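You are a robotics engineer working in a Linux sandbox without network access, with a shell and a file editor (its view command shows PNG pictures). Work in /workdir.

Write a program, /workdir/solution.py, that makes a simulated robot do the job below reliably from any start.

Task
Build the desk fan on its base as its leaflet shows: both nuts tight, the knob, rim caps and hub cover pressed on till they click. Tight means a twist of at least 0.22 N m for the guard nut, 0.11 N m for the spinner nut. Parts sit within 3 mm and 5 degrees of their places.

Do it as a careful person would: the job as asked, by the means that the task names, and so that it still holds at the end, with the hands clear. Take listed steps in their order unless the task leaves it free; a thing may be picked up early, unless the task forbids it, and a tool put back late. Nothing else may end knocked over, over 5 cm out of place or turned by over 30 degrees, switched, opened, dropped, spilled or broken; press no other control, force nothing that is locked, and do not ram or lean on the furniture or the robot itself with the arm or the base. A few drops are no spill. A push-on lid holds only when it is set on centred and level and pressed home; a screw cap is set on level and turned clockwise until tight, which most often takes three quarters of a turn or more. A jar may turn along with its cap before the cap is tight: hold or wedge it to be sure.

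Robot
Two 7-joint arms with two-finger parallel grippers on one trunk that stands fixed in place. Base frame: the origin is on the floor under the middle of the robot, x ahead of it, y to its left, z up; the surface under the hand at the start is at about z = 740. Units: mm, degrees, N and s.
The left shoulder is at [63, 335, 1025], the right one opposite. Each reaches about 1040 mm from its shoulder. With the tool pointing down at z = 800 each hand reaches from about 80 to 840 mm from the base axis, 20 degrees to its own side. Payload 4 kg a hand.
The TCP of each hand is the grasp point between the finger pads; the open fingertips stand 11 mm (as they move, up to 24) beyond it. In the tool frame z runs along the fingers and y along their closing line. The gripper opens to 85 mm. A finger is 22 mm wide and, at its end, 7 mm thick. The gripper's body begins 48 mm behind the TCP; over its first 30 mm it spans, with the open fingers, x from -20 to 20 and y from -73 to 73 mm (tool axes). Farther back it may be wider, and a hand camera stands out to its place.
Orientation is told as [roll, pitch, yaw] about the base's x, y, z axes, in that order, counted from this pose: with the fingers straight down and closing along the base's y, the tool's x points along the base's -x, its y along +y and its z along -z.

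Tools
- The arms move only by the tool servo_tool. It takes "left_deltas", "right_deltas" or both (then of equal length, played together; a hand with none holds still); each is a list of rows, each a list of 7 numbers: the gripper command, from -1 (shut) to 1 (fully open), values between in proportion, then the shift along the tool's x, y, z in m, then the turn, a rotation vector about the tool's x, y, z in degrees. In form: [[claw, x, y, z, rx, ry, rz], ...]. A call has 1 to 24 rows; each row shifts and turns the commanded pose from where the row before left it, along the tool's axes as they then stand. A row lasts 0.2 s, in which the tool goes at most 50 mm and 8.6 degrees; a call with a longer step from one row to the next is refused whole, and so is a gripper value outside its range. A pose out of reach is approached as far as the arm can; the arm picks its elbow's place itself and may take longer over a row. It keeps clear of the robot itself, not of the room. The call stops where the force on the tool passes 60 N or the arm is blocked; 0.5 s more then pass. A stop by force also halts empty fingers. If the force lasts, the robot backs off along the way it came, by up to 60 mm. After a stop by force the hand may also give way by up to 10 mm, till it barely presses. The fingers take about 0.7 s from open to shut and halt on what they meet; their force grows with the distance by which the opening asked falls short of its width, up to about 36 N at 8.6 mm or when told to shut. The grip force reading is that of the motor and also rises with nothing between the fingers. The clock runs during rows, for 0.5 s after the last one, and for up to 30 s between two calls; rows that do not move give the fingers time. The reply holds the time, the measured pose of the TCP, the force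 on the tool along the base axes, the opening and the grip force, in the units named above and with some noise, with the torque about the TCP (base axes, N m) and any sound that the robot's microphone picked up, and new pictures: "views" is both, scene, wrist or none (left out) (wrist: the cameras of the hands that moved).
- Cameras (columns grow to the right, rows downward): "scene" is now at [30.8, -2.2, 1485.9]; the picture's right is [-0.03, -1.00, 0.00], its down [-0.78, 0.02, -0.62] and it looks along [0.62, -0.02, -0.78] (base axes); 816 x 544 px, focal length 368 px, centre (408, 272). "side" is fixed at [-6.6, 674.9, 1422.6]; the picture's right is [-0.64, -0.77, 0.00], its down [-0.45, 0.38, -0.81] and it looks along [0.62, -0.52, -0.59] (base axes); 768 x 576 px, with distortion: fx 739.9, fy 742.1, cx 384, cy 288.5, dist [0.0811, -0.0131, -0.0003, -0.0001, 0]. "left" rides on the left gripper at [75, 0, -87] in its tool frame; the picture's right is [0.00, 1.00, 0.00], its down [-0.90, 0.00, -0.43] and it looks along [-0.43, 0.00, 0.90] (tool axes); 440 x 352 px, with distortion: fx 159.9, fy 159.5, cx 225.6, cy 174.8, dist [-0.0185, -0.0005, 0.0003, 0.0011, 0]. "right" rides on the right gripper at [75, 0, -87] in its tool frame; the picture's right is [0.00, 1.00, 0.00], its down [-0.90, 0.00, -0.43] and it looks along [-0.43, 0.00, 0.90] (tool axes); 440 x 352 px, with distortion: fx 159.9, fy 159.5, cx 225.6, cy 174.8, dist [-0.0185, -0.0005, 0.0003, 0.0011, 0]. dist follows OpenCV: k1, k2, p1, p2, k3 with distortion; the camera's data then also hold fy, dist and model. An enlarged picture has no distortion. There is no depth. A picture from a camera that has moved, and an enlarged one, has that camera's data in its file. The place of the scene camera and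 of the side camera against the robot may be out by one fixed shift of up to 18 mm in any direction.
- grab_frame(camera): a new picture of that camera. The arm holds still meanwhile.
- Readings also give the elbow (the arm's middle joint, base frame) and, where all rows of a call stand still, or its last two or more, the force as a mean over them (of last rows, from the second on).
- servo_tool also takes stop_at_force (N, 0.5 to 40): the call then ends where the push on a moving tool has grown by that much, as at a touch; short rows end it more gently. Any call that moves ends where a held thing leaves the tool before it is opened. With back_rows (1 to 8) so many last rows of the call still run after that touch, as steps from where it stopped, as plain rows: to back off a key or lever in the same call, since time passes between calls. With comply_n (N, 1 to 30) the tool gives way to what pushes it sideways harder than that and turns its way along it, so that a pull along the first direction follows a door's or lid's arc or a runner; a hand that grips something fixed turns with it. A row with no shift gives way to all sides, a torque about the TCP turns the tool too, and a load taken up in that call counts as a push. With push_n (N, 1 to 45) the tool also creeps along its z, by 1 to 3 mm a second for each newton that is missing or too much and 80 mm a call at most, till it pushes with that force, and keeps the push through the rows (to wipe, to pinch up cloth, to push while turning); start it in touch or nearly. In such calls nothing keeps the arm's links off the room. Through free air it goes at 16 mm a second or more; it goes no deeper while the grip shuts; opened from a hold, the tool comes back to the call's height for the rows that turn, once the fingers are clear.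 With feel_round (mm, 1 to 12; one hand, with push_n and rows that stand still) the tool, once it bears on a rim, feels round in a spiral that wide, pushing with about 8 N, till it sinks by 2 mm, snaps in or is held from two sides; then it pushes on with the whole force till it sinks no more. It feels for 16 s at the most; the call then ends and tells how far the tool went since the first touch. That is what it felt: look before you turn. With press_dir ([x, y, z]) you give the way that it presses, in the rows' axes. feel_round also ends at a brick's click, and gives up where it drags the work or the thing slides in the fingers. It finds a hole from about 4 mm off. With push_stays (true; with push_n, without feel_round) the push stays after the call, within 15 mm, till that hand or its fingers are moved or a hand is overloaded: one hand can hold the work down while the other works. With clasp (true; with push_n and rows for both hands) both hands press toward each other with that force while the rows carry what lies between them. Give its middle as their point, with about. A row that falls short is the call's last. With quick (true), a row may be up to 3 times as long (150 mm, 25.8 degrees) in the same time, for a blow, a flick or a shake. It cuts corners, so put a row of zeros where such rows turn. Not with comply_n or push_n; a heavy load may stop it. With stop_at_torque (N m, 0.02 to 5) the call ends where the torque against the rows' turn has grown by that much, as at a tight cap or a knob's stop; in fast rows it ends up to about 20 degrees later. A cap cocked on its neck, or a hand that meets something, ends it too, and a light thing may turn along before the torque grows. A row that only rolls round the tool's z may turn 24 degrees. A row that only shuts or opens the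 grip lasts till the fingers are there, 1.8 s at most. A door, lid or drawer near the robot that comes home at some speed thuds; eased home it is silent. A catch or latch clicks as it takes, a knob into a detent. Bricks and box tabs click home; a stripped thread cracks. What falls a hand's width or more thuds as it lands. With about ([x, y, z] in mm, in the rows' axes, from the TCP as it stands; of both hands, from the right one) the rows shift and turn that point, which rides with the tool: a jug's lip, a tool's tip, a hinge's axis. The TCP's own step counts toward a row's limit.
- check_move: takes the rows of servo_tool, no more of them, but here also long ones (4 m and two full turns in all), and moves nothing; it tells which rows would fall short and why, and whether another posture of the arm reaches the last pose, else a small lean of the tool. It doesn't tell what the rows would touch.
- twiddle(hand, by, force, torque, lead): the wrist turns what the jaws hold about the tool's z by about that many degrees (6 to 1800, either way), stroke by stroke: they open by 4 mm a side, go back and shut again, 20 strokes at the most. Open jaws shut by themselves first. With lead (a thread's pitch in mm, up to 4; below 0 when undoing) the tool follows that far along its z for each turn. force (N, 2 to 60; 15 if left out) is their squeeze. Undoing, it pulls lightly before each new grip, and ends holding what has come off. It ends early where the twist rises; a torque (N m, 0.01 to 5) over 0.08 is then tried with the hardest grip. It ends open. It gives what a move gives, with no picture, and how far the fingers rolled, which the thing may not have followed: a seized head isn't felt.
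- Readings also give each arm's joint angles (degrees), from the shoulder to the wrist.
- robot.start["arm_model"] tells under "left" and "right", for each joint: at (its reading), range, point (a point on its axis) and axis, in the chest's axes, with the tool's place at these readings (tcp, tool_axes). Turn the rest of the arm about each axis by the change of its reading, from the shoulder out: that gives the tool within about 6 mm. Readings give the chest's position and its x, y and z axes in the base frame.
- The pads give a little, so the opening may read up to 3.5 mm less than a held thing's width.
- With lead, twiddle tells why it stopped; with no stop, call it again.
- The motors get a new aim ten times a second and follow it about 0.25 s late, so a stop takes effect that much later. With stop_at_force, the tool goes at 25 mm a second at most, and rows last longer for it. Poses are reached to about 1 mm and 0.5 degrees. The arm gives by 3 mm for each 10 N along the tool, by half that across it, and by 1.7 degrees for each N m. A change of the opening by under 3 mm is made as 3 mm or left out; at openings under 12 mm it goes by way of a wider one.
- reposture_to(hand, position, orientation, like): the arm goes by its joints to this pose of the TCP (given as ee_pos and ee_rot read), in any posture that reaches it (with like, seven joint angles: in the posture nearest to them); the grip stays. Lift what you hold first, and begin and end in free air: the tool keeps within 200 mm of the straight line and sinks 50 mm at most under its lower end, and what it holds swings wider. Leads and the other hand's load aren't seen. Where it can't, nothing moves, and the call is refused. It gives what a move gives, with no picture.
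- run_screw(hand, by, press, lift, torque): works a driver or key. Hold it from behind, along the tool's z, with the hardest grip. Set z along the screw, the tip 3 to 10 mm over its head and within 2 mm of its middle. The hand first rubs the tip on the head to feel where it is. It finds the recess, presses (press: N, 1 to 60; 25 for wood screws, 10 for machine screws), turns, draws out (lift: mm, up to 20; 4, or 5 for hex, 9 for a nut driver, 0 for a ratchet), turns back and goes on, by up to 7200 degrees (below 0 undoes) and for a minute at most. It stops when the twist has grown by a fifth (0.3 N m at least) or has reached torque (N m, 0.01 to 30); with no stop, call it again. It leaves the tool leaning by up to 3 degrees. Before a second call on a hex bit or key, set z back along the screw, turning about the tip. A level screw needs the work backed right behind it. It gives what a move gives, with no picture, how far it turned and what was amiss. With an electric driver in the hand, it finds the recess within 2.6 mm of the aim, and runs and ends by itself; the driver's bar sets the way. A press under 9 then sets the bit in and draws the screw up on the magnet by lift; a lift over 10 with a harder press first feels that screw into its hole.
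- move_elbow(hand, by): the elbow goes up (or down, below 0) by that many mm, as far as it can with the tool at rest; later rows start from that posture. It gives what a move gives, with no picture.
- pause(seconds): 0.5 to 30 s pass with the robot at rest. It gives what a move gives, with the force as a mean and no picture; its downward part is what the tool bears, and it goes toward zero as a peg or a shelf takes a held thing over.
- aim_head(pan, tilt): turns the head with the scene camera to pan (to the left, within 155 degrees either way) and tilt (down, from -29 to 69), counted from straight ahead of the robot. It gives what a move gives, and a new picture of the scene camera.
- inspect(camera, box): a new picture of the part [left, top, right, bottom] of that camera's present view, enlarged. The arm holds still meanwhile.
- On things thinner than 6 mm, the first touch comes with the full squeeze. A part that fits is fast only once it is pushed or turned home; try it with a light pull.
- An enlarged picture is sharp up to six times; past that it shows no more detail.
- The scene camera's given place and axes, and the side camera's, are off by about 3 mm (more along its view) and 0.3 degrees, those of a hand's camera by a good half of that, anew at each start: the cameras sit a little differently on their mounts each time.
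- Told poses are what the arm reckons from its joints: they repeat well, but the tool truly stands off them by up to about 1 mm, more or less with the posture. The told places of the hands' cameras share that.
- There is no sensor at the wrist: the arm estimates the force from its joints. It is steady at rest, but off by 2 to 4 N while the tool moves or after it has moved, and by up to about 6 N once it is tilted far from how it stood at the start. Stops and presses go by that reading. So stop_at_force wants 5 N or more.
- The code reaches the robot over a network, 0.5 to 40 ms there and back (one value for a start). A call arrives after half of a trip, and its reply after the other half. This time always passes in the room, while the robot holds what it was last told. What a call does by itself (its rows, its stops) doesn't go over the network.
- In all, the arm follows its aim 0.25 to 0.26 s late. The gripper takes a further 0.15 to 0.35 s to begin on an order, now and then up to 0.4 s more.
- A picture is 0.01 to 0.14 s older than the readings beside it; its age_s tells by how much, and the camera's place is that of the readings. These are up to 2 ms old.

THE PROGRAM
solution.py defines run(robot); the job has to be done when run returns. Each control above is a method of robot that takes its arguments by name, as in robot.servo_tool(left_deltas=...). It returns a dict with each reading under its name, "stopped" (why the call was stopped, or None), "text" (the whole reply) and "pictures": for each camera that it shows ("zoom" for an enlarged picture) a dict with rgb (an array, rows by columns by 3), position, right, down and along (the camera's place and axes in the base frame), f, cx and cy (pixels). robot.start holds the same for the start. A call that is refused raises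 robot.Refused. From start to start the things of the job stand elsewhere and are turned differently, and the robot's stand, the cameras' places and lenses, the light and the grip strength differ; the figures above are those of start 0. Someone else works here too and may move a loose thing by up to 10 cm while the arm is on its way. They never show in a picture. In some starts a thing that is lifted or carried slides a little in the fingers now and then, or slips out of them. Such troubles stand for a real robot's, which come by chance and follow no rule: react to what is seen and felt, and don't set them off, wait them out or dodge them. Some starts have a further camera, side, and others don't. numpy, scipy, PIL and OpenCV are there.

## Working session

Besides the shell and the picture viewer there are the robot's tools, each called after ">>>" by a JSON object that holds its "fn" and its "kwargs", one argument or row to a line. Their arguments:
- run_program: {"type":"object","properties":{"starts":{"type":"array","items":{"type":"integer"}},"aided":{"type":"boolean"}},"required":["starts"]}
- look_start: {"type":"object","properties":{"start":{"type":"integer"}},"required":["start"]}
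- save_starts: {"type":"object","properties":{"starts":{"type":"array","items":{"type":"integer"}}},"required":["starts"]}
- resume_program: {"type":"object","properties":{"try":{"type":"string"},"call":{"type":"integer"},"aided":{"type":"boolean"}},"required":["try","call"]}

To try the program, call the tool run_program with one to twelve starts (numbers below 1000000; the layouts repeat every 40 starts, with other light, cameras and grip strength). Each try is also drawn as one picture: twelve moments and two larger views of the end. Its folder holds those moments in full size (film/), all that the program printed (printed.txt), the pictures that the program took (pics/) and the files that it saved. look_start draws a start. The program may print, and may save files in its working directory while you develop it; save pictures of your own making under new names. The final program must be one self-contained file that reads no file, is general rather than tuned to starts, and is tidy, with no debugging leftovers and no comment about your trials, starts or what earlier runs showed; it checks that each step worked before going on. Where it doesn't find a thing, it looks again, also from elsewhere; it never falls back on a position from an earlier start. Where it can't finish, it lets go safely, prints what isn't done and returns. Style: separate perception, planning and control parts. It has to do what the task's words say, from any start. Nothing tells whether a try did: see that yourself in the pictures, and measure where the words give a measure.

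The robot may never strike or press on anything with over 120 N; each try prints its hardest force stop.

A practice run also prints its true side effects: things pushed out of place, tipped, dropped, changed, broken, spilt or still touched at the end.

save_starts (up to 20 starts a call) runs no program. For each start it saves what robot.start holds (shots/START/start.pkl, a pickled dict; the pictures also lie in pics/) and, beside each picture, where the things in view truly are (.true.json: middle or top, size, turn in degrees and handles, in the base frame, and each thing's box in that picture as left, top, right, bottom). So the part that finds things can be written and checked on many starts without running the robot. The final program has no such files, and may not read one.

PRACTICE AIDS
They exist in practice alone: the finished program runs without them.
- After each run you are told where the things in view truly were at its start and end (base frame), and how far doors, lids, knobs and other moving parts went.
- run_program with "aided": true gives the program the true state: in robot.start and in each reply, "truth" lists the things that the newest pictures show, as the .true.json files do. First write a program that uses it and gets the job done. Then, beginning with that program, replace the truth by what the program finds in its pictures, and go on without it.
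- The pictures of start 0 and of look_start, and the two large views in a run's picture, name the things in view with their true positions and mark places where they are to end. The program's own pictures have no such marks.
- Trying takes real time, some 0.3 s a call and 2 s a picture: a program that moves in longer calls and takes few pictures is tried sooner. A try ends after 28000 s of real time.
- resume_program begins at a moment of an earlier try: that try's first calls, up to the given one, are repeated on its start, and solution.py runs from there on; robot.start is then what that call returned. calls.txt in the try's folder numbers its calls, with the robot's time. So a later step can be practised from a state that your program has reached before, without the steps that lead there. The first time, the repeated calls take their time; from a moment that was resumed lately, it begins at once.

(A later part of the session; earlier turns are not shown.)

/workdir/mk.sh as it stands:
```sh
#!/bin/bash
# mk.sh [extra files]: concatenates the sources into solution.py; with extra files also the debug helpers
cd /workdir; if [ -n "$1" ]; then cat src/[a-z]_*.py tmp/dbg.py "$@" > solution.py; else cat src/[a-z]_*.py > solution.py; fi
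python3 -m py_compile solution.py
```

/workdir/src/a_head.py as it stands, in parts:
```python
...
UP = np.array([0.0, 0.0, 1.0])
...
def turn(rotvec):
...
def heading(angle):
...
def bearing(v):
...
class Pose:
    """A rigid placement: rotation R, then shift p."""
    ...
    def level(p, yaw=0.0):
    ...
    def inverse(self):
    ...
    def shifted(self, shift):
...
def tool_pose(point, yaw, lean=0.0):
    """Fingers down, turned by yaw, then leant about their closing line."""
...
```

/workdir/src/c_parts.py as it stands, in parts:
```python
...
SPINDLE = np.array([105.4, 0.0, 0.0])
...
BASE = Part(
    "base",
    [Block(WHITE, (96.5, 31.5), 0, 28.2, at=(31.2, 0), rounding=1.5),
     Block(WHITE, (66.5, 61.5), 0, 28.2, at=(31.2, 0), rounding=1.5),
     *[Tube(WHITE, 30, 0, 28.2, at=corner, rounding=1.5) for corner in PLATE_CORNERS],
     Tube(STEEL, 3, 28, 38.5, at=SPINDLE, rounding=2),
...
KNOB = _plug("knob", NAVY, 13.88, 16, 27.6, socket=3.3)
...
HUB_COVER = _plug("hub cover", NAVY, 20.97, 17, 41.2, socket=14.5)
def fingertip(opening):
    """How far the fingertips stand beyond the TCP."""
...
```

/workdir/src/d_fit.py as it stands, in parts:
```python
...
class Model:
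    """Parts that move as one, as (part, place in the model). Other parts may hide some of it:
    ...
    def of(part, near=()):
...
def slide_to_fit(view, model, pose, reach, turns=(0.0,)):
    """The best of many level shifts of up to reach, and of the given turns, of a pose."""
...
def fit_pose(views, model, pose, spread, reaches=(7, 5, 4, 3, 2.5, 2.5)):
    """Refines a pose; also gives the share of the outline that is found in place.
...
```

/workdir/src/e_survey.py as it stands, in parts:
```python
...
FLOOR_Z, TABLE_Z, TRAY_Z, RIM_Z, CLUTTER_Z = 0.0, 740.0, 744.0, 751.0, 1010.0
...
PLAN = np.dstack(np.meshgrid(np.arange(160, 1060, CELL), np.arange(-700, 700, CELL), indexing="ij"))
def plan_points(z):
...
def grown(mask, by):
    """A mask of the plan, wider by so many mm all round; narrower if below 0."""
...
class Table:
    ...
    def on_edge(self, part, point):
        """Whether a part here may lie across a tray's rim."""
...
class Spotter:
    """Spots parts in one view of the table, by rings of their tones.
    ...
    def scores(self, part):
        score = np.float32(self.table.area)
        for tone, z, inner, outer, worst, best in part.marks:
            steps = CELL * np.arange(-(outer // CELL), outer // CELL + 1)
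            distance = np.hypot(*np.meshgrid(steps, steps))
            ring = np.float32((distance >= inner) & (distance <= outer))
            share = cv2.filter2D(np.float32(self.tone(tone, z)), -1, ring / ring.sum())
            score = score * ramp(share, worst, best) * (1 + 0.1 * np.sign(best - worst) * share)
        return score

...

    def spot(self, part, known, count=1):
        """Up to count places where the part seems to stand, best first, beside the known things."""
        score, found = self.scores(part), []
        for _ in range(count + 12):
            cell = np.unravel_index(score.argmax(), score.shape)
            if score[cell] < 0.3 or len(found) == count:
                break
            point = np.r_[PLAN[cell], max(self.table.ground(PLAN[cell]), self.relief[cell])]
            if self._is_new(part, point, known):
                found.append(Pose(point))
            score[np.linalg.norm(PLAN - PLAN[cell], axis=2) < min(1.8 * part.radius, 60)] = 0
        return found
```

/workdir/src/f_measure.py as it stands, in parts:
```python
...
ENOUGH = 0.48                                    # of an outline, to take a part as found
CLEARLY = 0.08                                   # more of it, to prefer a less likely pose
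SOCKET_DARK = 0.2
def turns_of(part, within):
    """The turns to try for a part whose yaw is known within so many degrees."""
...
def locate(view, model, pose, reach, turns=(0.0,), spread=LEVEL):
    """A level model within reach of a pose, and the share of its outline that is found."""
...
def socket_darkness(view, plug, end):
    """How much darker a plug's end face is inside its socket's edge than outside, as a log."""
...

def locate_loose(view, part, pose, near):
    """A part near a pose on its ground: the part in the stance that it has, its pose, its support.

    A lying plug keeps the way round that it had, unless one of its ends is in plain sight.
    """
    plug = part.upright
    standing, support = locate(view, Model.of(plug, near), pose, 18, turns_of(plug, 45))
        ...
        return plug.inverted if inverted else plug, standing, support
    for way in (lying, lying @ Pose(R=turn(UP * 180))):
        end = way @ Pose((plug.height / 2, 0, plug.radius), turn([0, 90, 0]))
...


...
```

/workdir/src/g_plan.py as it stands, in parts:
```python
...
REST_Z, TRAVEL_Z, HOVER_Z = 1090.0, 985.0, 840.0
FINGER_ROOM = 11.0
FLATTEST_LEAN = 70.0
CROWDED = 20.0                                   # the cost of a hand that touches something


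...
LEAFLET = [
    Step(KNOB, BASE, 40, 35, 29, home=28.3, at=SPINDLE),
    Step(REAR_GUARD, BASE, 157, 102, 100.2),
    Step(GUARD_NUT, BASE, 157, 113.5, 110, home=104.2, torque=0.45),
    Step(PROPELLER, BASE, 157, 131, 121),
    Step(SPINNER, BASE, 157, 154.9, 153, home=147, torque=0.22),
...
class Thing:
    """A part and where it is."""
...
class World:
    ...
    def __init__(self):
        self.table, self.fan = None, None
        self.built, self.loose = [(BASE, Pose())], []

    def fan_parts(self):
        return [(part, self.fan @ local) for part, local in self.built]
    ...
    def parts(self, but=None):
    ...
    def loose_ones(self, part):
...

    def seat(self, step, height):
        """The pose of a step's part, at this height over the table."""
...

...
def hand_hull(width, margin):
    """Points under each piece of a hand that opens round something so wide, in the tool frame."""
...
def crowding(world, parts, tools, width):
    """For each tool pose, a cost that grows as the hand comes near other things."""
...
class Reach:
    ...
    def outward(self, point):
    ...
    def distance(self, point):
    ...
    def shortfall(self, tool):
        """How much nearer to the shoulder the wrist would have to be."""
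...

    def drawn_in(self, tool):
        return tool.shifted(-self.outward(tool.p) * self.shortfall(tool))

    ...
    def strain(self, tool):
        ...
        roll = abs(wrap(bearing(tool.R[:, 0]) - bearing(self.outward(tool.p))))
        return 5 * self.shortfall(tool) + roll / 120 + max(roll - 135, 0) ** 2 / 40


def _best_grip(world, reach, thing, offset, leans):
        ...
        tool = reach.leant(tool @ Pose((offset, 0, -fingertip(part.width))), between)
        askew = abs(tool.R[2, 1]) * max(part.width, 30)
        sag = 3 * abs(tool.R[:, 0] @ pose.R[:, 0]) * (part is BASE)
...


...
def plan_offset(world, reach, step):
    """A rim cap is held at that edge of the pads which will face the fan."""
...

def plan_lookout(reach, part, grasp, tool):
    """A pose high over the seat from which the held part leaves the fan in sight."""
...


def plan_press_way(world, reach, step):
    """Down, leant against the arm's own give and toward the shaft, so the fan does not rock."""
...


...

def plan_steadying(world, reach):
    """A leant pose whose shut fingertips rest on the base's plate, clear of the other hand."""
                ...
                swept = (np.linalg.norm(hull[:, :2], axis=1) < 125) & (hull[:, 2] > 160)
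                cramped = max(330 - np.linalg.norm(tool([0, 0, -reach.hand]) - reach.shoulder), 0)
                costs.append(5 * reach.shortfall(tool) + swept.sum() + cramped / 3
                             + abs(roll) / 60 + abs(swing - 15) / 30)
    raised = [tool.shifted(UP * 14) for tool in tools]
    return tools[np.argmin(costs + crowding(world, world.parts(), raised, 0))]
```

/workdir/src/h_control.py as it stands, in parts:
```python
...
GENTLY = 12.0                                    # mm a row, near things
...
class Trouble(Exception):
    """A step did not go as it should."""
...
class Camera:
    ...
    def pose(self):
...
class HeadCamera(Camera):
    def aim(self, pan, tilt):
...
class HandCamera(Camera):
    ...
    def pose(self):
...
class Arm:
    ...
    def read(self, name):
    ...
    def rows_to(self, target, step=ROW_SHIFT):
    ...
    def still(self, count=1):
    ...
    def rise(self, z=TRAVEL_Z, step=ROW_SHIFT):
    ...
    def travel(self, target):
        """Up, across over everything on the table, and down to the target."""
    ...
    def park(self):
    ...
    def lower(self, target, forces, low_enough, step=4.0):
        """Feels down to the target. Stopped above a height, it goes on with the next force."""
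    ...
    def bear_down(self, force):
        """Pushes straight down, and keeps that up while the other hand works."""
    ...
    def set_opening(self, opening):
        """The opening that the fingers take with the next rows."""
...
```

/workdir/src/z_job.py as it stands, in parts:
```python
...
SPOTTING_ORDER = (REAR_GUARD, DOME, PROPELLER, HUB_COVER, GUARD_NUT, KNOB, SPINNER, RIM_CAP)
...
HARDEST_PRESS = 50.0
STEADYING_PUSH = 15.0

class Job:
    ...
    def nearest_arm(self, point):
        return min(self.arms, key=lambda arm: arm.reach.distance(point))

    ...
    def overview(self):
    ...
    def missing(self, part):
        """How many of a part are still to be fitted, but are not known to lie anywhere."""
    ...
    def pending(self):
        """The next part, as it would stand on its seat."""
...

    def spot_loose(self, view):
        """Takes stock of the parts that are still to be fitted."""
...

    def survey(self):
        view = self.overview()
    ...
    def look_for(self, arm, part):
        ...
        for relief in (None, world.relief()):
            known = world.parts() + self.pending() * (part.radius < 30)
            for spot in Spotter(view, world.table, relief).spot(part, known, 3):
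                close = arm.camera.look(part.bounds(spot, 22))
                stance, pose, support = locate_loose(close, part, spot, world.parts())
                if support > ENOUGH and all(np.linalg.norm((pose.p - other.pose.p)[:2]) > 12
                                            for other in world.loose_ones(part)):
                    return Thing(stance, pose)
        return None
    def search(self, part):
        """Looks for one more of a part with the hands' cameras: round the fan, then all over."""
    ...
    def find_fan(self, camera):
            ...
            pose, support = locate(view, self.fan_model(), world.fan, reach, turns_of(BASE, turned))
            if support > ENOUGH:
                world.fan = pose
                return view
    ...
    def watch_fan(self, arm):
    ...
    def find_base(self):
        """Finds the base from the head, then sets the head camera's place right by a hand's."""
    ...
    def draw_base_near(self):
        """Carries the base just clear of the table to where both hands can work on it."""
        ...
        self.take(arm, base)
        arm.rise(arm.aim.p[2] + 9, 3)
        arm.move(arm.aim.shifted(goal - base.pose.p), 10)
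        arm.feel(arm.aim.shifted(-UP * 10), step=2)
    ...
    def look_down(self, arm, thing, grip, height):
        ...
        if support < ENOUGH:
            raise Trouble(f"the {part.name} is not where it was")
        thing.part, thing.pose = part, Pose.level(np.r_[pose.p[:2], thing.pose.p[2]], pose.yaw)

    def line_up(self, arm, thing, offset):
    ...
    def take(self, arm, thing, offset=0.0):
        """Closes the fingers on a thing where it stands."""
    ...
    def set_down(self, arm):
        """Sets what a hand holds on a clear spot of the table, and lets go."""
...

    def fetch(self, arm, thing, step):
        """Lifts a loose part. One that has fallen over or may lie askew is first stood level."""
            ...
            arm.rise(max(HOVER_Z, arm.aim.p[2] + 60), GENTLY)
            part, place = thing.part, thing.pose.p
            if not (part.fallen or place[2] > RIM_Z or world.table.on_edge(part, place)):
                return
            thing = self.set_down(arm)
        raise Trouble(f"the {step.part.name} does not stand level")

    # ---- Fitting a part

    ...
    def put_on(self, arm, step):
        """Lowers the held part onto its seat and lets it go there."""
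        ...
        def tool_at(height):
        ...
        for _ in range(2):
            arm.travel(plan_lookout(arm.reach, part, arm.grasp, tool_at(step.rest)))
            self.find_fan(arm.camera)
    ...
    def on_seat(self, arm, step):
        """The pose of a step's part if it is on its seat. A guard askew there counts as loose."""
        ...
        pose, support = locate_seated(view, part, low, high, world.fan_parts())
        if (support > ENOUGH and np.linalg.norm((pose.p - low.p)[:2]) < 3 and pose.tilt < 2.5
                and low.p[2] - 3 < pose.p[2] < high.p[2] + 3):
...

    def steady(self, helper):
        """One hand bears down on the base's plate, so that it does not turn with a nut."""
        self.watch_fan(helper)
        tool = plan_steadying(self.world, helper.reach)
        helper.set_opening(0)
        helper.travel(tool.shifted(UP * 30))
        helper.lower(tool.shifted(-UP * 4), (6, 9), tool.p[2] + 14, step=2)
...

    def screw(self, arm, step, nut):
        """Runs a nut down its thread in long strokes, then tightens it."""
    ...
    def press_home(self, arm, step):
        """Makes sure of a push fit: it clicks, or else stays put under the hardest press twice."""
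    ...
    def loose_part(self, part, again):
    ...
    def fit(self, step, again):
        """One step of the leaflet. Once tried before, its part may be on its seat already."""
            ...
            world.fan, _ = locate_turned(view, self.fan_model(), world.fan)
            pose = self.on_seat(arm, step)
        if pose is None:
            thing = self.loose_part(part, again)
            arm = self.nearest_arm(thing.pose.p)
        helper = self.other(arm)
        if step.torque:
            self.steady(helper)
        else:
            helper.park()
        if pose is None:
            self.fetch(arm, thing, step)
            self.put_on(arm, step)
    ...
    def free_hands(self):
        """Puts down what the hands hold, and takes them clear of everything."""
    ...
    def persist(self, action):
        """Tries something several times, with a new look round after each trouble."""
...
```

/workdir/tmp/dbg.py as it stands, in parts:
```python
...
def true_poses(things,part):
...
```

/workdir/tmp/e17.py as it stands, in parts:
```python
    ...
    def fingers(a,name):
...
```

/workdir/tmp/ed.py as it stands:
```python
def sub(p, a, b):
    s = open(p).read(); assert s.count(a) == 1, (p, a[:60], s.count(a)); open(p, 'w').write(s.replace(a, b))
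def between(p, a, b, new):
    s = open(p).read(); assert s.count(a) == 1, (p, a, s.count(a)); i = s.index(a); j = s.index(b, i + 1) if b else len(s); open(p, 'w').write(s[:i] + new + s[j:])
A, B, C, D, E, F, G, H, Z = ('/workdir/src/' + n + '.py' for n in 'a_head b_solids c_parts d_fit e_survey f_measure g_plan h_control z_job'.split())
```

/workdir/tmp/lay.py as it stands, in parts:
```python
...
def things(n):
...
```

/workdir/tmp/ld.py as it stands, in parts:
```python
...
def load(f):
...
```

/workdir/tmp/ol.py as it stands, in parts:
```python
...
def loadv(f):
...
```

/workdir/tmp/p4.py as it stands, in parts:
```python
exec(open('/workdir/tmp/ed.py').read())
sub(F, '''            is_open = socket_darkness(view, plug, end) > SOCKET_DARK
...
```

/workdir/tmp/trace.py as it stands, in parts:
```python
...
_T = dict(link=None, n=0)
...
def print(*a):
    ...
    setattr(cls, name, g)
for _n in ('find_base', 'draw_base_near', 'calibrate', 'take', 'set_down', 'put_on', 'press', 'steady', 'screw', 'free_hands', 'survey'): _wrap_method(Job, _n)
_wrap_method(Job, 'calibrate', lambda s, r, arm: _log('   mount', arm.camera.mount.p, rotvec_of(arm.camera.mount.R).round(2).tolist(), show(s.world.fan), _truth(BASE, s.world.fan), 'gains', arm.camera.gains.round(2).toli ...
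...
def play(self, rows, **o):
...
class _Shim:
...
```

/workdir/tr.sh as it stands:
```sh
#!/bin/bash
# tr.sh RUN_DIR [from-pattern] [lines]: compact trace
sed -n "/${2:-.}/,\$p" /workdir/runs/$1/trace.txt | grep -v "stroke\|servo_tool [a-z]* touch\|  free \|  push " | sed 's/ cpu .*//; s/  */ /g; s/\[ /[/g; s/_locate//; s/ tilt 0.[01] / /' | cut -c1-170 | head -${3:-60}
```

```bash
cd /workdir; ./tr.sh 033_start9 "take" 9; echo ---; ./tr.sh 033_start19 "DROPPED guard" 16 | grep -v "STATE\|free_hands\|survey"; echo ---; ./tr.sh 033_start36 "DROPPED domed" 16| grep -v "STATE\|free_hands\|survey"; python3 tmp/mont.py tmp/m.png 3 0.8 $(ls runs/033_start19/o*loose_guard_nut.jpg | tail -1) $(ls runs/033_start36/o*loose_domed*.jpg | tail -1) $(ls runs/033_start19/o*loose_guard_nut.jpg | head -2 | tail -1)
```

```text
[19.8 #10] take right base
[24.9 #12] o003_base [771.5 -38.5 740. ] yaw 178.3 s 0.90 moved [-0.9 -0.8 0. ] err [-0.5 -0.5 0. ] yaw 0.3
[26.6 #14] o004_base [771.5 -38.3 740. ] yaw 178.4 s 0.91 moved [0. 0.2 0. ] err [-0.5 -0.3 0. ] yaw 0.4
[31.9 #16] lowered right touch False at [-0.4 -0.2 -0.9] F [-1.3 0.6 1.8] foot 
[33.2 #17] gripped [766.4 -40.7 870.7] [-0.8 12.9 -161.7] w 28.1 wrist -10 grasp [-23.7 0. 128.6]
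[37.2 #20] MOVE FAILED right [766.5 -40.5 880.2] [-1.3 -0.8 -9.2] [18. 67. -21. 29. 21. 74. -10.] w 28.1
[37.2 #20] >>> Trouble: the right arm does not reach [766. -40. 880.].
[37.2 #20] STATE 20
[37.2 #20] free_hands
---
[331.7 #191] >>> DROPPED guard nut at [475. 27. 984.]
[331.7 #191] MOVE FAILED left [424.8 -42.9 985. ] [49.8 69.7 -0.5] [31. 31. -8. 77. 4. 72. -4.] w 0.0
[331.7 #191] >>> Trouble: the left arm was stopped: the held thing left the tool (emulated).
[341.3 #196] (move repeated) right [533.9 -94.8 985. ] [-0.1 -0.1 -1.2] [-22. 72. -93. 66. 35. 88. 133.]
[352.7 #199] right_elbow right [400.6 -480.4 1090.8] [-6. 8. 21. 90. -3. 83. 4.]
[353.7 #202] o043_base [425.6 -40.9 740. ] yaw 1.4 s 0.91 moved [1. 1.9 0. ] err [1.6 0.7 -0. ] yaw 0.4
[353.7 #202] loose [('domed guard', [650.0, -346.0]), ('propeller', [538.0, -200.0]), ('hub cover', [496.0, -326.0]), ('guard nut', [554.0, 90.0]), ('spinner nut', [586.0
[353.7 #202] true [('guard nut', [551.0, 90.0, 753.0], 17)]
[357.7 #204] o044_base [424.7 -42.8 740. ] yaw 1.4 s 0.95 moved [-0.9 -2. 0. ] err [0.7 -1.3 0. ] yaw 0.4
[357.7 #204] o045_turned_base [424.7 -42.8 740. ] yaw 1.4 s 1.03 moved [-0. -0. 0.] err [0.7 -1.3 0. ] yaw 0.4
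[363.1 #206] o046_base [424.9 -42.4 740. ] yaw 1.4 s 0.87 moved [0.2 0.5 0. ] err [0.9 -0.8 0. ] yaw 0.4
[363.1 #207] o047_seated_guard_nut [424.9 -42.5 848.6] yaw 1.4 s 0.22 moved [-0. -0.1 4.4] err [-126.1 -132.5 111.6] TRUETILT 17
[363.1 #207] steady right
---
[604.4 #258] >>> DROPPED domed guard at [531. -94. 984.]
[604.4 #258] MOVE FAILED right [531.8 -94.6 984.9] [-0.4 0.1 -0.5] [16. 34. -19. 74. 11. 74. 1.] w 0.0
[604.4 #258] >>> Trouble: the right arm was stopped: the held thing left the tool (emulated).
[609.6 #264] o057_base [478.6 29.7 740.4] yaw 175.3 s 0.73 moved [-2.5 1.3 0. ] err [-3.3 1.4 0.4] yaw 0.3
[609.6 #264] loose [('domed guard', [1040.0, 408.0]), ('hub cover', [478.0, -360.0]), ('rim cap', [504.0, 270.0]), ('rim cap', [504.0, 220.0]), ('rim cap', [504.0, 320.0]
[609.6 #264] true [('domed fan', [537.0, -205.0, 768.0], 178)]
[615.4 #266] (move repeated) left [478.6 29.7 985. ] [-0.7 -0.6 -0.5] [26. 32. -16. 76. 9. 73. -6.]
[615.4 #267] o058_base [481.5 28.1 740.4] yaw 175.5 s 0.78 moved [2.8 -1.6 -0. ] err [-0.4 -0.2 0.4] yaw 0.5
[615.4 #267] o059_turned_base [481.5 28.1 740.4] yaw 175.5 s 0.86 moved [-0. -0. -0.] err [-0.4 -0.2 0.4] yaw 0.5
[621.5 #269] o060_base [481.4 28.1 740.4] yaw 175.5 s 0.77 moved [-0. -0. -0.] err [-0.4 -0.2 0.4] yaw 0.5
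[621.5 #269] o061_seated_domed_guard [481. 33.4 876.5] yaw 174.5 tilt 1.0 s 0.30 moved [-0.5 4.8 0.3] err [-55. 238.4 132.5] TRUETILT 180 yaw -14.5
[621.5 #269] take left domed guard 
[630.1 #272] (move repeated) left [891.3 397. 985. ] [0.1 0. -0.1] [-0. 60. 23. 27. -23. 65. -129.]
```

View /workdir/tmp/m.png

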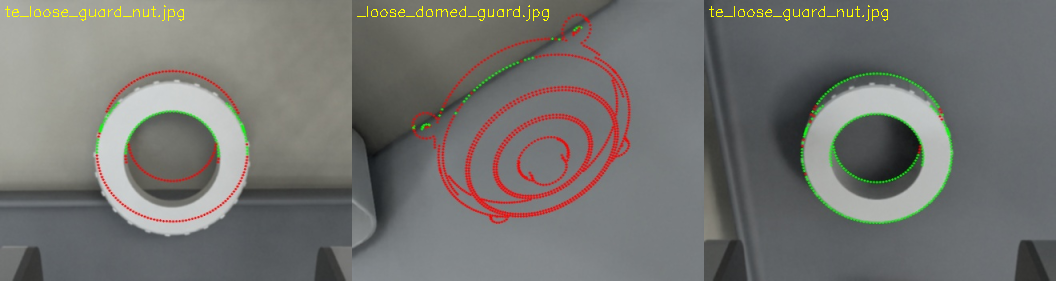

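```bash
cd /workdir && cat > tmp/e32.py <<'EOF'

def run(robot):
    import gzip; st = pickle.load(gzip.open('/workdir/runs/033_start9/state_20.pkl.gz', 'rb'))
    job = Job(_Shim(robot, st['start'])); job.link.reading.update(robot.start); _T['link'] = job.link
    arm = job.arms[1]; arm.aim = arm.pose; arm.claw = -1.0
    builtins.print(st['start']['arm_model']['right']['range'])
    for shift in [(0, 0, 5)] * 3 + [(-5, -2, 0)] * 3 + [(0, 0, 5)] * 2:
        arm.play(arm.rows_to(arm.aim.shifted(shift), 3) + arm.still(2))
        builtins.print(arm.aim.p, arm.pose.p - arm.aim.p, arm.read('ee_rot'), arm.read('wrist_force'), arm.read('joint angles'), [l[:150] for l in job.link.reading['text'].splitlines() if not l.startswith(('left', 'right', 'chest', 'head', 'clock'))])
EOF
./mk.sh tmp/trace.py tmp/e32.py
```

```text
(no output)
```

>>> {"fn": "resume_program", "kwargs": {
  "try": "033_start9",
  "call": 17
}}

```text
start 9: the program ran to its end; ended at 44 s after 8 calls; force stops 0; side effects: dfan base is still touched; picture: runs/034_start9/film.png
truly, at the start (base frame, mm): desk fan base middle [741.0, -37.0, 818.0], turned -92.0 degrees; pegged fan guard middle [732.0, 187.0, 770.0], turned -91.0 degrees; fan propeller middle [647.0, -220.0, 757.0], turned -94.0 degrees; domed fan guard middle [735.0, -375.0, 767.0], turned -94.0 degrees; guard nut middle [789.0, 326.0, 750.0], turned -91.0 degrees; spinner nut middle [719.0, 327.0, 751.0], turned -91.0 degrees; rim cap middle [601.0, 274.0, 751.0], turned -91.0 degrees; rim cap middle [600.0, 224.0, 751.0], turned -91.0 degrees; rim cap middle [600.0, 174.0, 751.0], turned -91.0 degrees; rim cap middle [599.0, 124.0, 751.0], turned -91.0 degrees; hub cover middle [601.0, -343.0, 752.0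], turned -120.0 degrees; fan speed knob middle [557.0, 446.0, 748.0], turned 80.0 degrees; fan blade tray middle [697.0, -301.0, 745.0], turned -94.0 degrees; fan nuts tray middle [703.0, 228.0, 745.0], turned -91.0 degrees
truly, at the end (base frame, mm): desk fan base middle [724.0, -44.0, 830.0], turned -92.0 degrees; pegged fan guard middle [732.0, 187.0, 770.0], turned -91.0 degrees; fan propeller middle [647.0, -220.0, 757.0], turned -94.0 degrees; domed fan guard middle [735.0, -375.0, 767.0], turned -94.0 degrees; guard nut middle [789.0, 326.0, 750.0], turned -91.0 degrees; spinner nut middle [719.0, 327.0, 751.0], turned -91.0 degrees; rim cap middle [601.0, 274.0, 751.0], turned -91.0 degrees; rim cap middle [600.0, 224.0, 751.0], turned -91.0 degrees; rim cap middle [600.0, 174.0, 751.0], turned -91.0 degrees; rim cap middle [599.0, 124.0, 751.0], turned -91.0 degrees; hub cover middle [601.0, -343.0, 752.0], turned -120.0 degrees; fan speed knob middle [557.0, 446.0, 748.0], turned 80.0 degrees; teal t-shirt middle [964.0, 93.0, 788.0], its own corners (two of the hem, then the upper outer ends) [[870.0, 84.0, 749.0], [974.0, 112.0, 746.0], [883.0, -36.0, 756.0], [895.0, 152.0, 745.0]], the middle of its top edge [1074.0, 60.0, 749.0], 12% lying open; laundry tub middle [972.0, 70.0, 782.0], turned -90.0 degrees; fan blade tray middle [697.0, -301.0, 745.0], turned -94.0 degrees; fan nuts tray middle [703.0, 228.0, 745.0], turned -91.0 degrees
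[[-175.0, 175.0], [-126.0, 126.0], [-175.0, 175.0], [2.0, 145.0], [-175.0, 175.0], [-117.0, 117.0], [-175.0, 175.0]]
[766.7 -40.8 875.9] [-0.2 -0.  -4.9] [  -0.8   12.7 -161.6] [-1.3  0.5 -9. ] [ 17.7  66.6 -21.3  29.3  20.9  73.2  -9.7] []
[766.6 -40.8 880.9] [ -0.7  -0.6 -10. ] [  -0.7   12.5 -161.6] [-1.2  0.7 -8.8] [ 17.7  66.7 -21.3  29.   20.9  73.6  -9.7] []
[766.6 -40.7 886. ] [ -1.8  -0.6 -15. ] [  -0.7   12.  -161.6] [-1.5  0.7 -8.9] [ 17.9  67.1 -21.2  28.1  20.8  74.6  -9.4] []
[761.6 -42.7 886. ] [ -2.1  -0.6 -15. ] [  -0.7   12.  -161.6] [-0.6  1.6 -9.3] [ 17.4  65.7 -21.3  31.3  20.8  72.9 -10.1] []
[756.7 -44.7 886. ] [ -1.9  -0.2 -14.4] [  -0.6   12.1 -161.6] [  0.5   1.5 -10.8] [ 17.   64.4 -21.3  34.3  20.9  71.3 -10.7] []
[751.7 -46.7 886. ] [ -1.1  -0.2 -13. ] [  -0.7   12.3 -161.6] [ 0.2  1.2 -9.7] [ 16.5  63.2 -21.3  36.8  20.8  69.9 -11.2] []
[751.7 -46.6 891. ] [ -1.7  -0.5 -12.7] [  -0.7   12.1 -161.6] [-0.1  0.3 -9.9] [ 16.6  63.  -21.3  36.2  20.7  70.9 -11. ] []
[751.6 -46.6 896. ] [ -2.   -0.4 -13. ] [  -0.7   12.  -161.6] [-0.9  1.5 -9.7] [ 16.7  62.8 -21.3  35.8  20.6  71.5 -10.9] []
```

```bash
cd /workdir && grep -h "locate_seated" runs/033_start*/trace.txt | awk '{for(i=1;i<=NF;i++) if($i=="s") s=$(i+1); print}' | sed 's/ cpu.*//; s/  */ /g' | python3 -c "
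import sys,re,collections,numpy as np
R=collections.defaultdict(list)
for l in sys.stdin:
    n=re.search(r'seated_(\S+)',l).group(1); s=float(re.search(r' s (\S+)',l).group(1)); e=re.search(r'err \[([^\]]*)\]',l)
    e=np.linalg.norm([float(x) for x in e.group(1).split()]) if e else 99
    R[n,'there' if e<6 else 'absent'].append(s)
for k in sorted(R): print(k,sorted(R[k]) if len(R[k])<10 else np.percentile(R[k],[0,10,50,90,100]).round(2))
"; python3 tmp/mont.py tmp/m.png 3 0.8 $(ls runs/033_start22/o*seated_prop*.jpg | sed -n 3,4p) $(ls runs/033_start16/o*seated_prop*.jpg | head -1); ./tr.sh 033_start16 "DROPPED rim" 40 | grep -v "STATE\|free_hands\|survey\|base\|repeated" | head -20
```

```text
('domed_guard', 'absent') [0.28, 0.29, 0.29, 0.29, 0.29, 0.29, 0.3, 0.3, 0.31]
('domed_guard', 'there') [0.74, 0.75, 0.77, 0.78, 0.79]
('guard_nut', 'absent') [0.19 0.19 0.22 0.23 0.24]
('guard_nut', 'there') [0.73 0.79 0.86 0.92 0.95]
('hub_cover', 'absent') [0.07]
('knob', 'absent') [0.01, 0.01]
('knob', 'there') [0.89, 0.9]
('pegged_guard', 'absent') [0.01, 0.02, 0.04, 0.04]
('pegged_guard', 'there') [0.87, 0.88, 0.94, 0.94, 0.96, 0.97, 0.97]
('propeller', 'absent') [0.43, 0.43, 0.43, 0.45, 0.47, 0.47, 0.47, 0.52, 0.52]
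('propeller', 'there') [0.89, 0.89, 0.9, 0.91, 0.93]
('rim_cap', 'absent') [0.   0.   0.   0.02 0.16]
('rim_cap', 'there') [0.99]
('spinner_nut', 'there') [0.71 0.71 0.8  0.95 0.95]
[817.1 #370] >>> DROPPED rim cap at [513. -27. 941.]
[817.1 #370] MOVE FAILED left [512.4 -26.6 941.2] [0.6 -0.4 -0. ] [35. 41. -7. 66. 5. 73. 4.] w 0.0
[817.1 #370] >>> Trouble: the left arm was stopped: the held thing left the tool (emulated).
[824.4 #377] loose [('hub cover', [500.0, -240.0]), ('rim cap', [496.0, 324.0]), ('rim cap', [494.0, 374.0]), ('rim cap', [620.0, -30.0])]
[824.4 #377] true [('rim cap', [495.0, 373.0, 751.0], 0), ('rim cap', [497.0, 323.0, 751.0], 0), ('rim cap', [508.0, -23.0, 891.0], 0), ('rim cap', [381.0, -21.0, 890.0],
[838.9 #383] o088_seated_rim_cap [507.7 -23.9 882.2] yaw -45.9 s 0.99 moved [-0.3 0.4 0. ] err [-0.3 -0.9 -1.8]
[838.9 #383] press right rim cap
[843.0 #385] lowered right touch True at [0.6 0.7 6.1] F [-1.1 -0.5 0.7] foot 
[848.7 #389] servo_tool right None snap | p [508.2 -23.6 920.7] F [-1.7 -3.4 23.7] w 0.0
[851.5 #391] >>> Fitted the rim cap.
[851.5 #391] take right rim cap 
[855.1 #394] o089_loose_rim_cap [617.9 -37. 740. ] yaw 0.0 s 0.07 moved [-2.1 -7. -0. ] err [109.9 -14. -142. ]
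[855.1 #394] >>> Trouble: the rim cap is not where it was.
[862.2 #401] loose [('hub cover', [500.0, -240.0]), ('rim cap', [496.0, 324.0]), ('rim cap', [494.0, 374.0])]
[862.2 #401] true [('rim cap', [495.0, 373.0, 751.0], 0), ('rim cap', [497.0, 323.0, 751.0], 0), ('rim cap', [508.0, -23.0, 890.0], 0), ('rim cap', [381.0, -21.0, 890.0],
[878.0 #408] o094_seated_rim_cap [511. 105.3 887.7] yaw 44.2 s 0.16 moved [-0.2 1.3 5.5] err [3. 128.3 5.7]
[878.0 #408] take left rim cap 
[882.0 #411] o095_loose_rim_cap [497.1 322.4 744. ] yaw 0.1 s 0.94 moved [1.1 -1.6 -0. ] err [0.1 -0.6 -0. ]
[885.6 #413] o096_loose_rim_cap [497.5 323.3 744. ] yaw 0.8 s 0.99 moved [0.3 1. 0. ] err [0.5 0.3 0. ]
[890.9 #415] lowered left touch False at [0. -0.1 -0.4] F [-0.4 -0.9 -0.1] foot 
```

View /workdir/tmp/m.png

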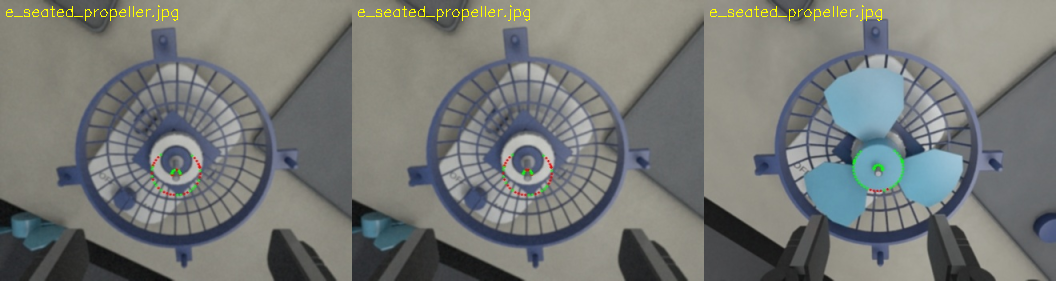

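```bash
cd /workdir && cat > tmp/p5.py <<'EOF'
exec(open('/workdir/tmp/ed.py').read())
sub(F, '''CLEARLY = 0.08 ''', '''SURELY = 0.6                                     # of it, to take a part as fitted
CLEARLY = 0.08 ''')
between(F, "def locate_loose", "    for way in (lying", '''def locate_leaning(view, model, pose, radius):
    """A small round part near a level pose that leans on something with one side."""
    fits = []
    for angle, direction in itertools.product((12, 24), range(0, 360, 45)):
        foot = pose.p + UP * radius * np.sin(np.radians(angle))
        start = slide_to_fit(view, model, Pose(foot, turn(heading(direction) * angle)), 10)
        fits.append(fit_pose([view], model, start, (4, 4, 1, 5, 5, 0.02)))
    return max(fits, key=lambda fit: fit[1])


def locate_loose(view, part, pose, near):
    """A part near a pose on its ground: the part in the stance that it has, its pose, its support.

    A lying plug keeps the way round that it had, unless one of its ends is in plain sight.
    """
    plug = part.upright
    model = Model.of(plug, near)
    standing, support = locate(view, model, pose, 18, turns_of(plug, 45))
    lying, lying_support = pose, 0.0
    if plug.socket:
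        lying, lying_support = locate(view, Model.of(plug.lying, near), pose, 18, range(-90, 90, 6))
    if max(support, lying_support) < SURELY and plug.radius < 30 and pose.tilt < 1:
        leaning, leaning_support = locate_leaning(view, model, standing, plug.radius)
        if leaning_support > SURELY + CLEARLY:
            standing, support = leaning, leaning_support
    if lying_support < support + CLEARLY:
        top = standing @ Pose(UP * plug.height)
        inverted = plug.socket and socket_darkness(view, plug, top) > SOCKET_DARK
        return plug.inverted if inverted else plug, standing, support
''')
sub(G, "askew = abs(tool.R[2, 1]) * max(part.width, 30)", "askew = abs(tool.R[:, 1] @ pose.R[:, 2]) * max(part.width, 30)")
sub(G, "        self.built, self.loose = [(BASE, Pose())], []\n", "        self.built, self.loose = [(BASE, Pose())], []\n        self.mirages = []                        # where a closer look did not find a part\n")
between(G, "def plan_lookout", "def plan_press_way", '''def plan_lookout(reach, part, grasp, tool, coming_from):
    """A pose high over the seat from which the held part leaves the fan in sight."""
    high = Pose([*tool.p[:2], TRAVEL_Z], tool.R)
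    if part.radius < 30:
        return reach.drawn_in(high)
    sides = (np.sign(grasp.p[1]),) if part.holds else (1, -1)
    aside = [high @ Pose((-30, side * (part.radius + 30), 0)) for side in sides]
    return reach.drawn_in(min(aside, key=lambda pose: np.linalg.norm(pose.p - coming_from)
                              + 10 * reach.awkwardness(pose)))


''')
sub(G, '''    def drawn_in(self, tool):''', '''    def awkwardness(self, tool):
        """How far the wrist is out of reach, or too near to the shoulder."""
        nearness = np.linalg.norm(tool([0, 0, -self.hand]) - self.shoulder)
        return self.shortfall(tool) + max(CRAMPED - nearness, 0)

    def drawn_in(self, tool):''')
sub(G, "return 5 * self.shortfall(tool) + roll / 120", "return 5 * self.awkwardness(tool) + roll / 120")
sub(G, '''                cramped = max(330 - np.linalg.norm(tool([0, 0, -reach.hand]) - reach.shoulder), 0)
                costs.append(5 * reach.shortfall(tool) + swept.sum() + cramped / 3
                             + abs(roll) / 60 + abs(swing - 15) / 30)
''', '''                costs.append(5 * reach.awkwardness(tool) + swept.sum()
                             + abs(roll) / 60 + abs(swing - 15) / 30)
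''')
sub(G, "FLATTEST_LEAN = 70.0\n", "FLATTEST_LEAN = 70.0\nCRAMPED = 300.0                                  # the wrist keeps this far from the shoulder\n")
sub(Z, '''        return min(self.arms, key=lambda arm: arm.reach.distance(point))''', '''        """The nearer arm, unless the point is too close under its shoulder."""
        return min(self.arms, key=lambda arm: (arm.reach.distance(point) < CRAMPED,
                                               arm.reach.distance(point)))''')
sub(Z, "plan_lookout(arm.reach, part, arm.grasp, tool_at(step.rest))", "plan_lookout(arm.reach, part, arm.grasp, tool_at(step.rest), arm.aim.p)")
sub(Z, "        arm.rise(arm.aim.p[2] + 9, 3)\n", "        arm.play(arm.rows_to(arm.aim.shifted(UP * 9), 3))    # stretched out, the arm sags under it\n")
sub(Z, '''        if (support > ENOUGH and np.linalg.norm((pose.p - low.p)[:2]) < 3''', '''        if (support > SURELY and np.linalg.norm((pose.p - low.p)[:2]) < 3''')
sub(Z, '''            raise Trouble(f"the {part.name} is not where it was")
        thing.part, thing.pose = part, Pose.level(np.r_[pose.p[:2], thing.pose.p[2]], pose.yaw)
''', '''            self.world.mirages.append(thing)
            raise Trouble(f"the {part.name} is not where it was")
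        thing.part, thing.pose = part, pose
''')
sub(Z, '''            part, place = thing.part, thing.pose.p
            if not (part.fallen or place[2] > RIM_Z or world.table.on_edge(part, place)):
                return
''', '''            if world.stands_level(thing):
                return
''')
sub(G, '''    def seat(self, step, height):''', '''    def stands_level(self, thing):
        part, pose = thing.part, thing.pose
        return not (part.fallen or pose.tilt > 3 or pose.p[2] > RIM_Z
                    or self.table.on_edge(part, pose.p))

    def seat(self, step, height):''')
between(Z, "    def spot_loose", "    def survey", '''    def known(self):
        """What may hide a loose part, or be mistaken for one."""
        return self.world.parts() + [seated for seated in self.pending() if seated[0].radius < 30]

    def spot_loose(self, view):
        """Takes stock of the parts that are still to be fitted."""
        world = self.world
        spotter, world.loose = Spotter(view, world.table), []
        for part in SPOTTING_ORDER:
            mirages = [thing.pose.p for thing in world.mirages if thing.part.upright is part]
            spots = spotter.spot(part, self.known(), self.missing(part), mirages)
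            world.loose += [Thing(part, spot) for spot in spots]

''')
sub(Z, '''            known = world.parts() + self.pending() * (part.radius < 30)
            for spot in Spotter(view, world.table, relief).spot(part, known, 3):
''', '''            others = [thing.pose.p for thing in world.loose_ones(part)]
            for spot in Spotter(view, world.table, relief).spot(part, self.known(), 3, others):
''')
sub(Z, '''                if support > ENOUGH and all(np.linalg.norm((pose.p - other.pose.p)[:2]) > 12
                                            for other in world.loose_ones(part)):
''', '''                if support > ENOUGH:
''')
sub(E, '''    def spot(self, part, known, count=1):
        """Up to count places where the part seems to stand, best first, beside the known things."""
        score, found = self.scores(part), []
''', '''    def spot(self, part, known, count, ruled_out=()):
        """Up to count places where the part seems to stand, best first, beside the known things."""
        score, found = self.scores(part), []
        for point in ruled_out:
            score[np.linalg.norm(PLAN - point[:2], axis=2) < 14] = 0
''')
sub(E, "score = np.float32(self.table.area)", "score = np.float32(self.table.area & (PLAN[..., 0] < 900))")
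EOF
python3 tmp/p5.py; cat > tmp/h10.py <<'EOF'
exec(open('/workdir/tmp/ol.py').read())
import time
for f in sorted(glob.glob('/workdir/runs/03[23]_start*/o*_loose_*.pkl')):
    d=loadv(f)
    if d['support']<0.66:
        t0=time.time(); q,pose,s=locate_loose(d['view'],d['part'],d['start'],d['near']); tp=true_poses(d['truth'] or [],q)
        e=min((pose.p-t.p for t in tp),key=np.linalg.norm) if tp else ''
        print(f[14:30],d['part'].name,f"was {d['support']:.2f} now {s:.2f} tilt {pose.tilt:.0f}",q.fallen,e,f'{time.time()-t0:.1f}s')
EOF
python3 tmp/h10.py | grep -v domed | head -30; grep -h "seated_domed" runs/0[23][19]*/trace.txt | grep -o " s [0-9.]*" | sort | head -4 | tr '\n' ' '; ls runs/029_start14/ | grep -i "hub.*jpg"; python3 tmp/mont.py tmp/m.png 3 0.9 $(ls runs/029_start14/o*hub*.jpg | head -3)
```

```text
032_start0/o039_ rim cap was 0.58 now 0.69 tilt 0 False [53.  87.9  0. ] 0.1s
032_start5/o019_ hub cover was 0.38 now 0.36 tilt 0 True [696.9 303.7 604. ] 0.4s
033_start16/o089 rim cap was 0.07 now 0.15 tilt 0 False [ 108.   -13.9 -142. ] 0.3s
033_start19/o049 guard nut was 0.60 now 0.90 tilt 16 False [-1.7  1.1  7. ] 0.4s
033_start19/o050 guard nut was 0.33 now 0.94 tilt 18 False [-0.   1.1  9.8] 0.4s
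033_start19/o057 guard nut was 0.58 now 0.89 tilt 16 False [-1.7  1.   6.9] 0.4s
033_start19/o058 guard nut was 0.35 now 0.93 tilt 19 False [0.1 1.7 8.3] 0.5s
033_start19/o065 guard nut was 0.57 now 0.87 tilt 17 False [-1.7  1.4  6.9] 0.4s
033_start19/o066 guard nut was 0.34 now 0.93 tilt 19 False [-0.1  1.8  8.5] 0.5s
033_start19/o073 guard nut was 0.57 now 0.88 tilt 16 False [-2.1  1.5  7.2] 0.4s
033_start19/o074 guard nut was 0.34 now 0.94 tilt 18 False [-0.2  1.3  9.5] 0.5s
033_start19/o081 guard nut was 0.59 now 0.88 tilt 16 False [-0.4  1.8  6.7] 0.4s
033_start19/o082 guard nut was 0.35 now 0.94 tilt 18 False [-0.2  1.6  8.6] 0.5s
033_start19/o089 guard nut was 0.59 now 0.61 tilt 0 False [-0.6  0.   3. ] 0.0s
033_start19/o090 guard nut was 0.34 now 0.94 tilt 19 False [-0.1  1.6  8.5] 0.5s
033_start23/o101 rim cap was 0.63 now 0.62 tilt 0 False [-2.1 -0.3  2. ] 0.1s
 s 0.74  s 0.75  s 0.75  s 0.76 o096_locate_hub_cover.jpg
o097_locate_hub_cover.jpg
o102_locate_seated_hub_cover.jpg
o103_locate_hub_cover.jpg
o108_locate_seated_hub_cover.jpg
o109_locate_hub_cover.jpg
o114_locate_seated_hub_cover.jpg
o115_locate_hub_cover.jpg
o120_locate_seated_hub_cover.jpg
o121_locate_hub_cover.jpg
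o126_locate_seated_hub_cover.jpg
o127_locate_hub_cover.jpg
o132_locate_seated_hub_cover.jpg
o133_locate_hub_cover.jpg
o138_locate_seated_hub_cover.jpg
o139_locate_hub_cover.jpg
```

View /workdir/tmp/m.png

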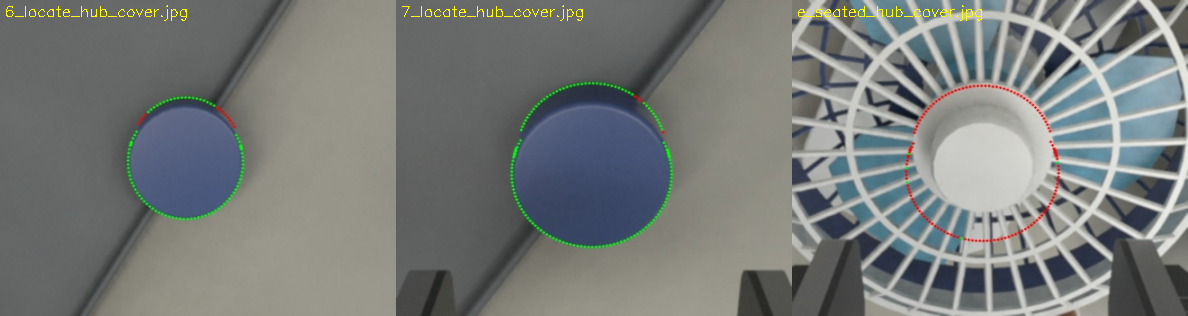

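```bash
cd /workdir && cat > tmp/h11.py <<'EOF'
import json,glob,numpy as np
for s in range(40):
    T={}
    for f in glob.glob(f'/workdir/shots/{s}/**/*.true.json',recursive=True):
        j=json.load(open(f)); j=j if isinstance(j,list) else j.get('things') or j.get('truth')
        for t in j: T[t['name'],tuple(t['centre'])]=t
    T=list(T.values())
    if s==14: print([t for t in T if 'tray' in t['name'] or 'hub' in t['name']])
    for tr in (t for t in T if 'tray' in t['name']):
        for t in T:
            r={'hub cover':21,'fan speed knob':14,'guard nut':23,'spinner nut':13,'rim cap':7.5}.get(t['name'])
            if r:
                a=np.radians(tr['yaw']); d=np.array(t['centre'][:2])-tr['centre'][:2]; l=np.abs([d[0]*np.cos(a)+d[1]*np.sin(a),-d[0]*np.sin(a)+d[1]*np.cos(a)])-np.array(tr['size'][:2])/2
                dist=np.linalg.norm(np.maximum(l,0))+min(l.max(),0)
                if abs(dist)-r<7: print(s,t['name'],f'{dist:.0f}',t['centre'][2],t.get('tilt'),end=' | ')
EOF
python3 tmp/h11.py
```

```text
5 fan speed knob -19 752.0 0 | 8 fan speed knob -17 752.0 0 | 8 hub cover -24 752.0 0 | [{'name': 'hub cover', 'centre': [464.0, -314.0, 753.0], 'size': [42.0, 42.0, 17.0], 'yaw': 7.0, 'tilt': 0, 'foot_top_z': [745.0, 762.0], 'box': [-9, 113, 14, 133]}, {'name': 'fan nuts tray', 'centre': [611.0, 275.0, 745.0], 'size': [300.0, 285.0, 11.0], 'yaw': -90.0, 'tilt': 0, 'foot_top_z': [740.0, 751.0], 'box': [182, 122, 309, 219]}, {'name': 'fan blade tray', 'centre': [601.0, -269.0, 745.0], 'size': [340.0, 285.0, 11.0], 'yaw': -83.0, 'tilt': 0, 'foot_top_z': [740.0, 751.0], 'box': [-9, 109, 123, 220]}]
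14 hub cover -1 753.0 0 | 18 hub cover -26 752.0 0 | 25 hub cover -25 752.0 0 | 27 hub cover -24 752.0 0 | 28 hub cover -24 752.0 0 | 36 hub cover -24 752.0 0 | 
```

```bash
cd /workdir && cat > tmp/p6.py <<'EOF'
exec(open('/workdir/tmp/ed.py').read())
between(G, "def plan_steadying", None, '''def _best_rest(world, reach, rests, work):
    """The tool pose whose shut fingertips bear best on a spot, clear of the other hand.

    rests: the choices as (spot, yaw, lean, roll, cost). work: the other hand works over this point.
    """
    tools = [tool_pose(spot, yaw, lean) @ Pose((0, 0, -fingertip(0)), turn(UP * roll))
             for spot, yaw, lean, roll, _ in rests]
    costs = crowding(world, world.parts(), [tool.shifted(UP * 14) for tool in tools], 0)
    hull = hand_hull(0, 0).reshape(-1, 3)
    for index, tool in enumerate(tools):
        off = tool(hull) - work
        swept = (np.linalg.norm(off[:, :2], axis=1) < 125) & (off[:, 2] > 0)
        costs[index] += 5 * reach.awkwardness(tool) + swept.sum() + rests[index][-1]
    return tools[costs.argmin()]


def plan_steadying(world, reach):
    """A leant pose that bears on the base's plate, under the guard."""
    side = np.sign(world.fan.inverse()(reach.shoulder)[1])
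    spot = world.fan([100, side * 41, 28.2])
    rests = [(spot, world.fan.yaw + side * (90 - swing), lean, roll,
              abs(roll) / 60 + abs(swing - 15) / 30)
             for swing in range(-15, 46, 15) for lean in (40, 50) for roll in (0, 60, -60, 90, -90)]
    return _best_rest(world, reach, rests, world.fan.p + UP * 160)


def plan_tray_hold(world, reach, thing):
    """A leant pose that bears on the floor of the tray on whose rim a thing sits."""
    labels = ndimage.label(grown(world.table.trays, -45))[0][::12, ::12]
    spots, labels = plan_points(TRAY_Z)[::12, ::12][labels > 0], labels[labels > 0]
    away = np.linalg.norm(spots - thing.pose.p, axis=1)
    same_tray = labels == labels[away.argmin()]
    rests = [(spot, bearing(reach.outward(spot)) + 180, lean, 0, abs(distance - 180) / 30)
             for spot, distance in zip(spots[same_tray], away[same_tray]) for lean in (15, 35)]
    return _best_rest(world, reach, rests, thing.pose.p)
''')
sub(G, '''    def seat(self, step, height):''', '''    def is_wedged(self, thing):
        """A plug that stands level across a tray's rim is caught on it."""
        part, pose = thing.part, thing.pose
        return bool(part.socket) and pose.tilt < 3 and self.table.on_edge(part, pose.p)

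    def seat(self, step, height):''')
between(Z, "    def fetch(self", "    # ---- Fitting a part", '''    def bear_on(self, helper, tool, force):
        """One hand holds something down with its shut fingers."""
        helper.set_opening(0)
        helper.travel(tool.shifted(UP * 30))
        helper.lower(tool.shifted(-UP * 4), (6, 9), tool.p[2] + 14, step=2)
        if not -4 < helper.pose.p[2] - tool.p[2] < 16:
            raise Trouble("what is to be held down is not felt")
        helper.bear_down(force)

    def fetch(self, arm, thing, step):
        """Lifts a loose part. One that has fallen over or may lie askew is first stood level."""
        world, helper = self.world, self.other(arm)
        for _ in range(6):
            helper.park()
            if world.is_wedged(thing):
                self.bear_on(helper, plan_tray_hold(world, helper.reach, thing), TRAY_PUSH)
            self.take(arm, thing, plan_offset(world, arm.reach, step))
            world.loose.remove(thing)
            self.clicks_before, self.presses = self.link.clicks, 0
            arm.rise(max(HOVER_Z, arm.aim.p[2] + 60), GENTLY)
            helper.park()
            if world.stands_level(thing):
                return
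            thing = self.set_down(arm)
        raise Trouble(f"the {step.part.name} does not stand level")

''')
between(Z, "    def steady(self", "    def screw(self", '''    def steady(self, helper):
        """One hand bears down on the base's plate, so that it does not turn with a nut."""
        self.watch_fan(helper)
        self.bear_on(helper, plan_steadying(self.world, helper.reach), STEADYING_PUSH)

''')
sub(Z, "STEADYING_PUSH = 15.0", "STEADYING_PUSH, TRAY_PUSH = 15.0, 25.0")
between(Z, "        if pose is None:\n            thing = self.loose_part", "        pose = self.on_seat(arm, step)\n        if pose and step.torque", '''        if pose is None:
            thing = self.loose_part(part, again)
            arm = self.nearest_arm(thing.pose.p)
            self.fetch(arm, thing, step)
            self.put_on(arm, step)
        if step.clicks:
            self.press_home(arm, step)
        if step.torque:
            self.steady(self.other(arm))
''')
EOF
python3 tmp/p6.py; cat > tmp/e33.py <<'EOF'

def run(robot):
    job = Job(robot); link, world = job.link, job.world
    job.find_base()
    job.persist(lambda again: job.draw_base_near())
    job.watch_fan(job.arms[0])
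    world.built += [(KNOB, Pose(SPINDLE + UP * 28.3))]
    thing = world.loose_ones(HUB_COVER)[0]; arm = job.nearest_arm(thing.pose.p)
    try:
        job.fetch(arm, thing, LEAFLET[0])
        job.set_down(arm)
    except Trouble as e: print(e)
    job.free_hands(); job.overview()
EOF
./mk.sh tmp/trace.py tmp/e33.py; sed -i "s/'take', 'set_down'/'take', 'bear_on', 'set_down'/" tmp/trace.py; ./mk.sh tmp/trace.py tmp/e33.py
```

```text
(no output)
```

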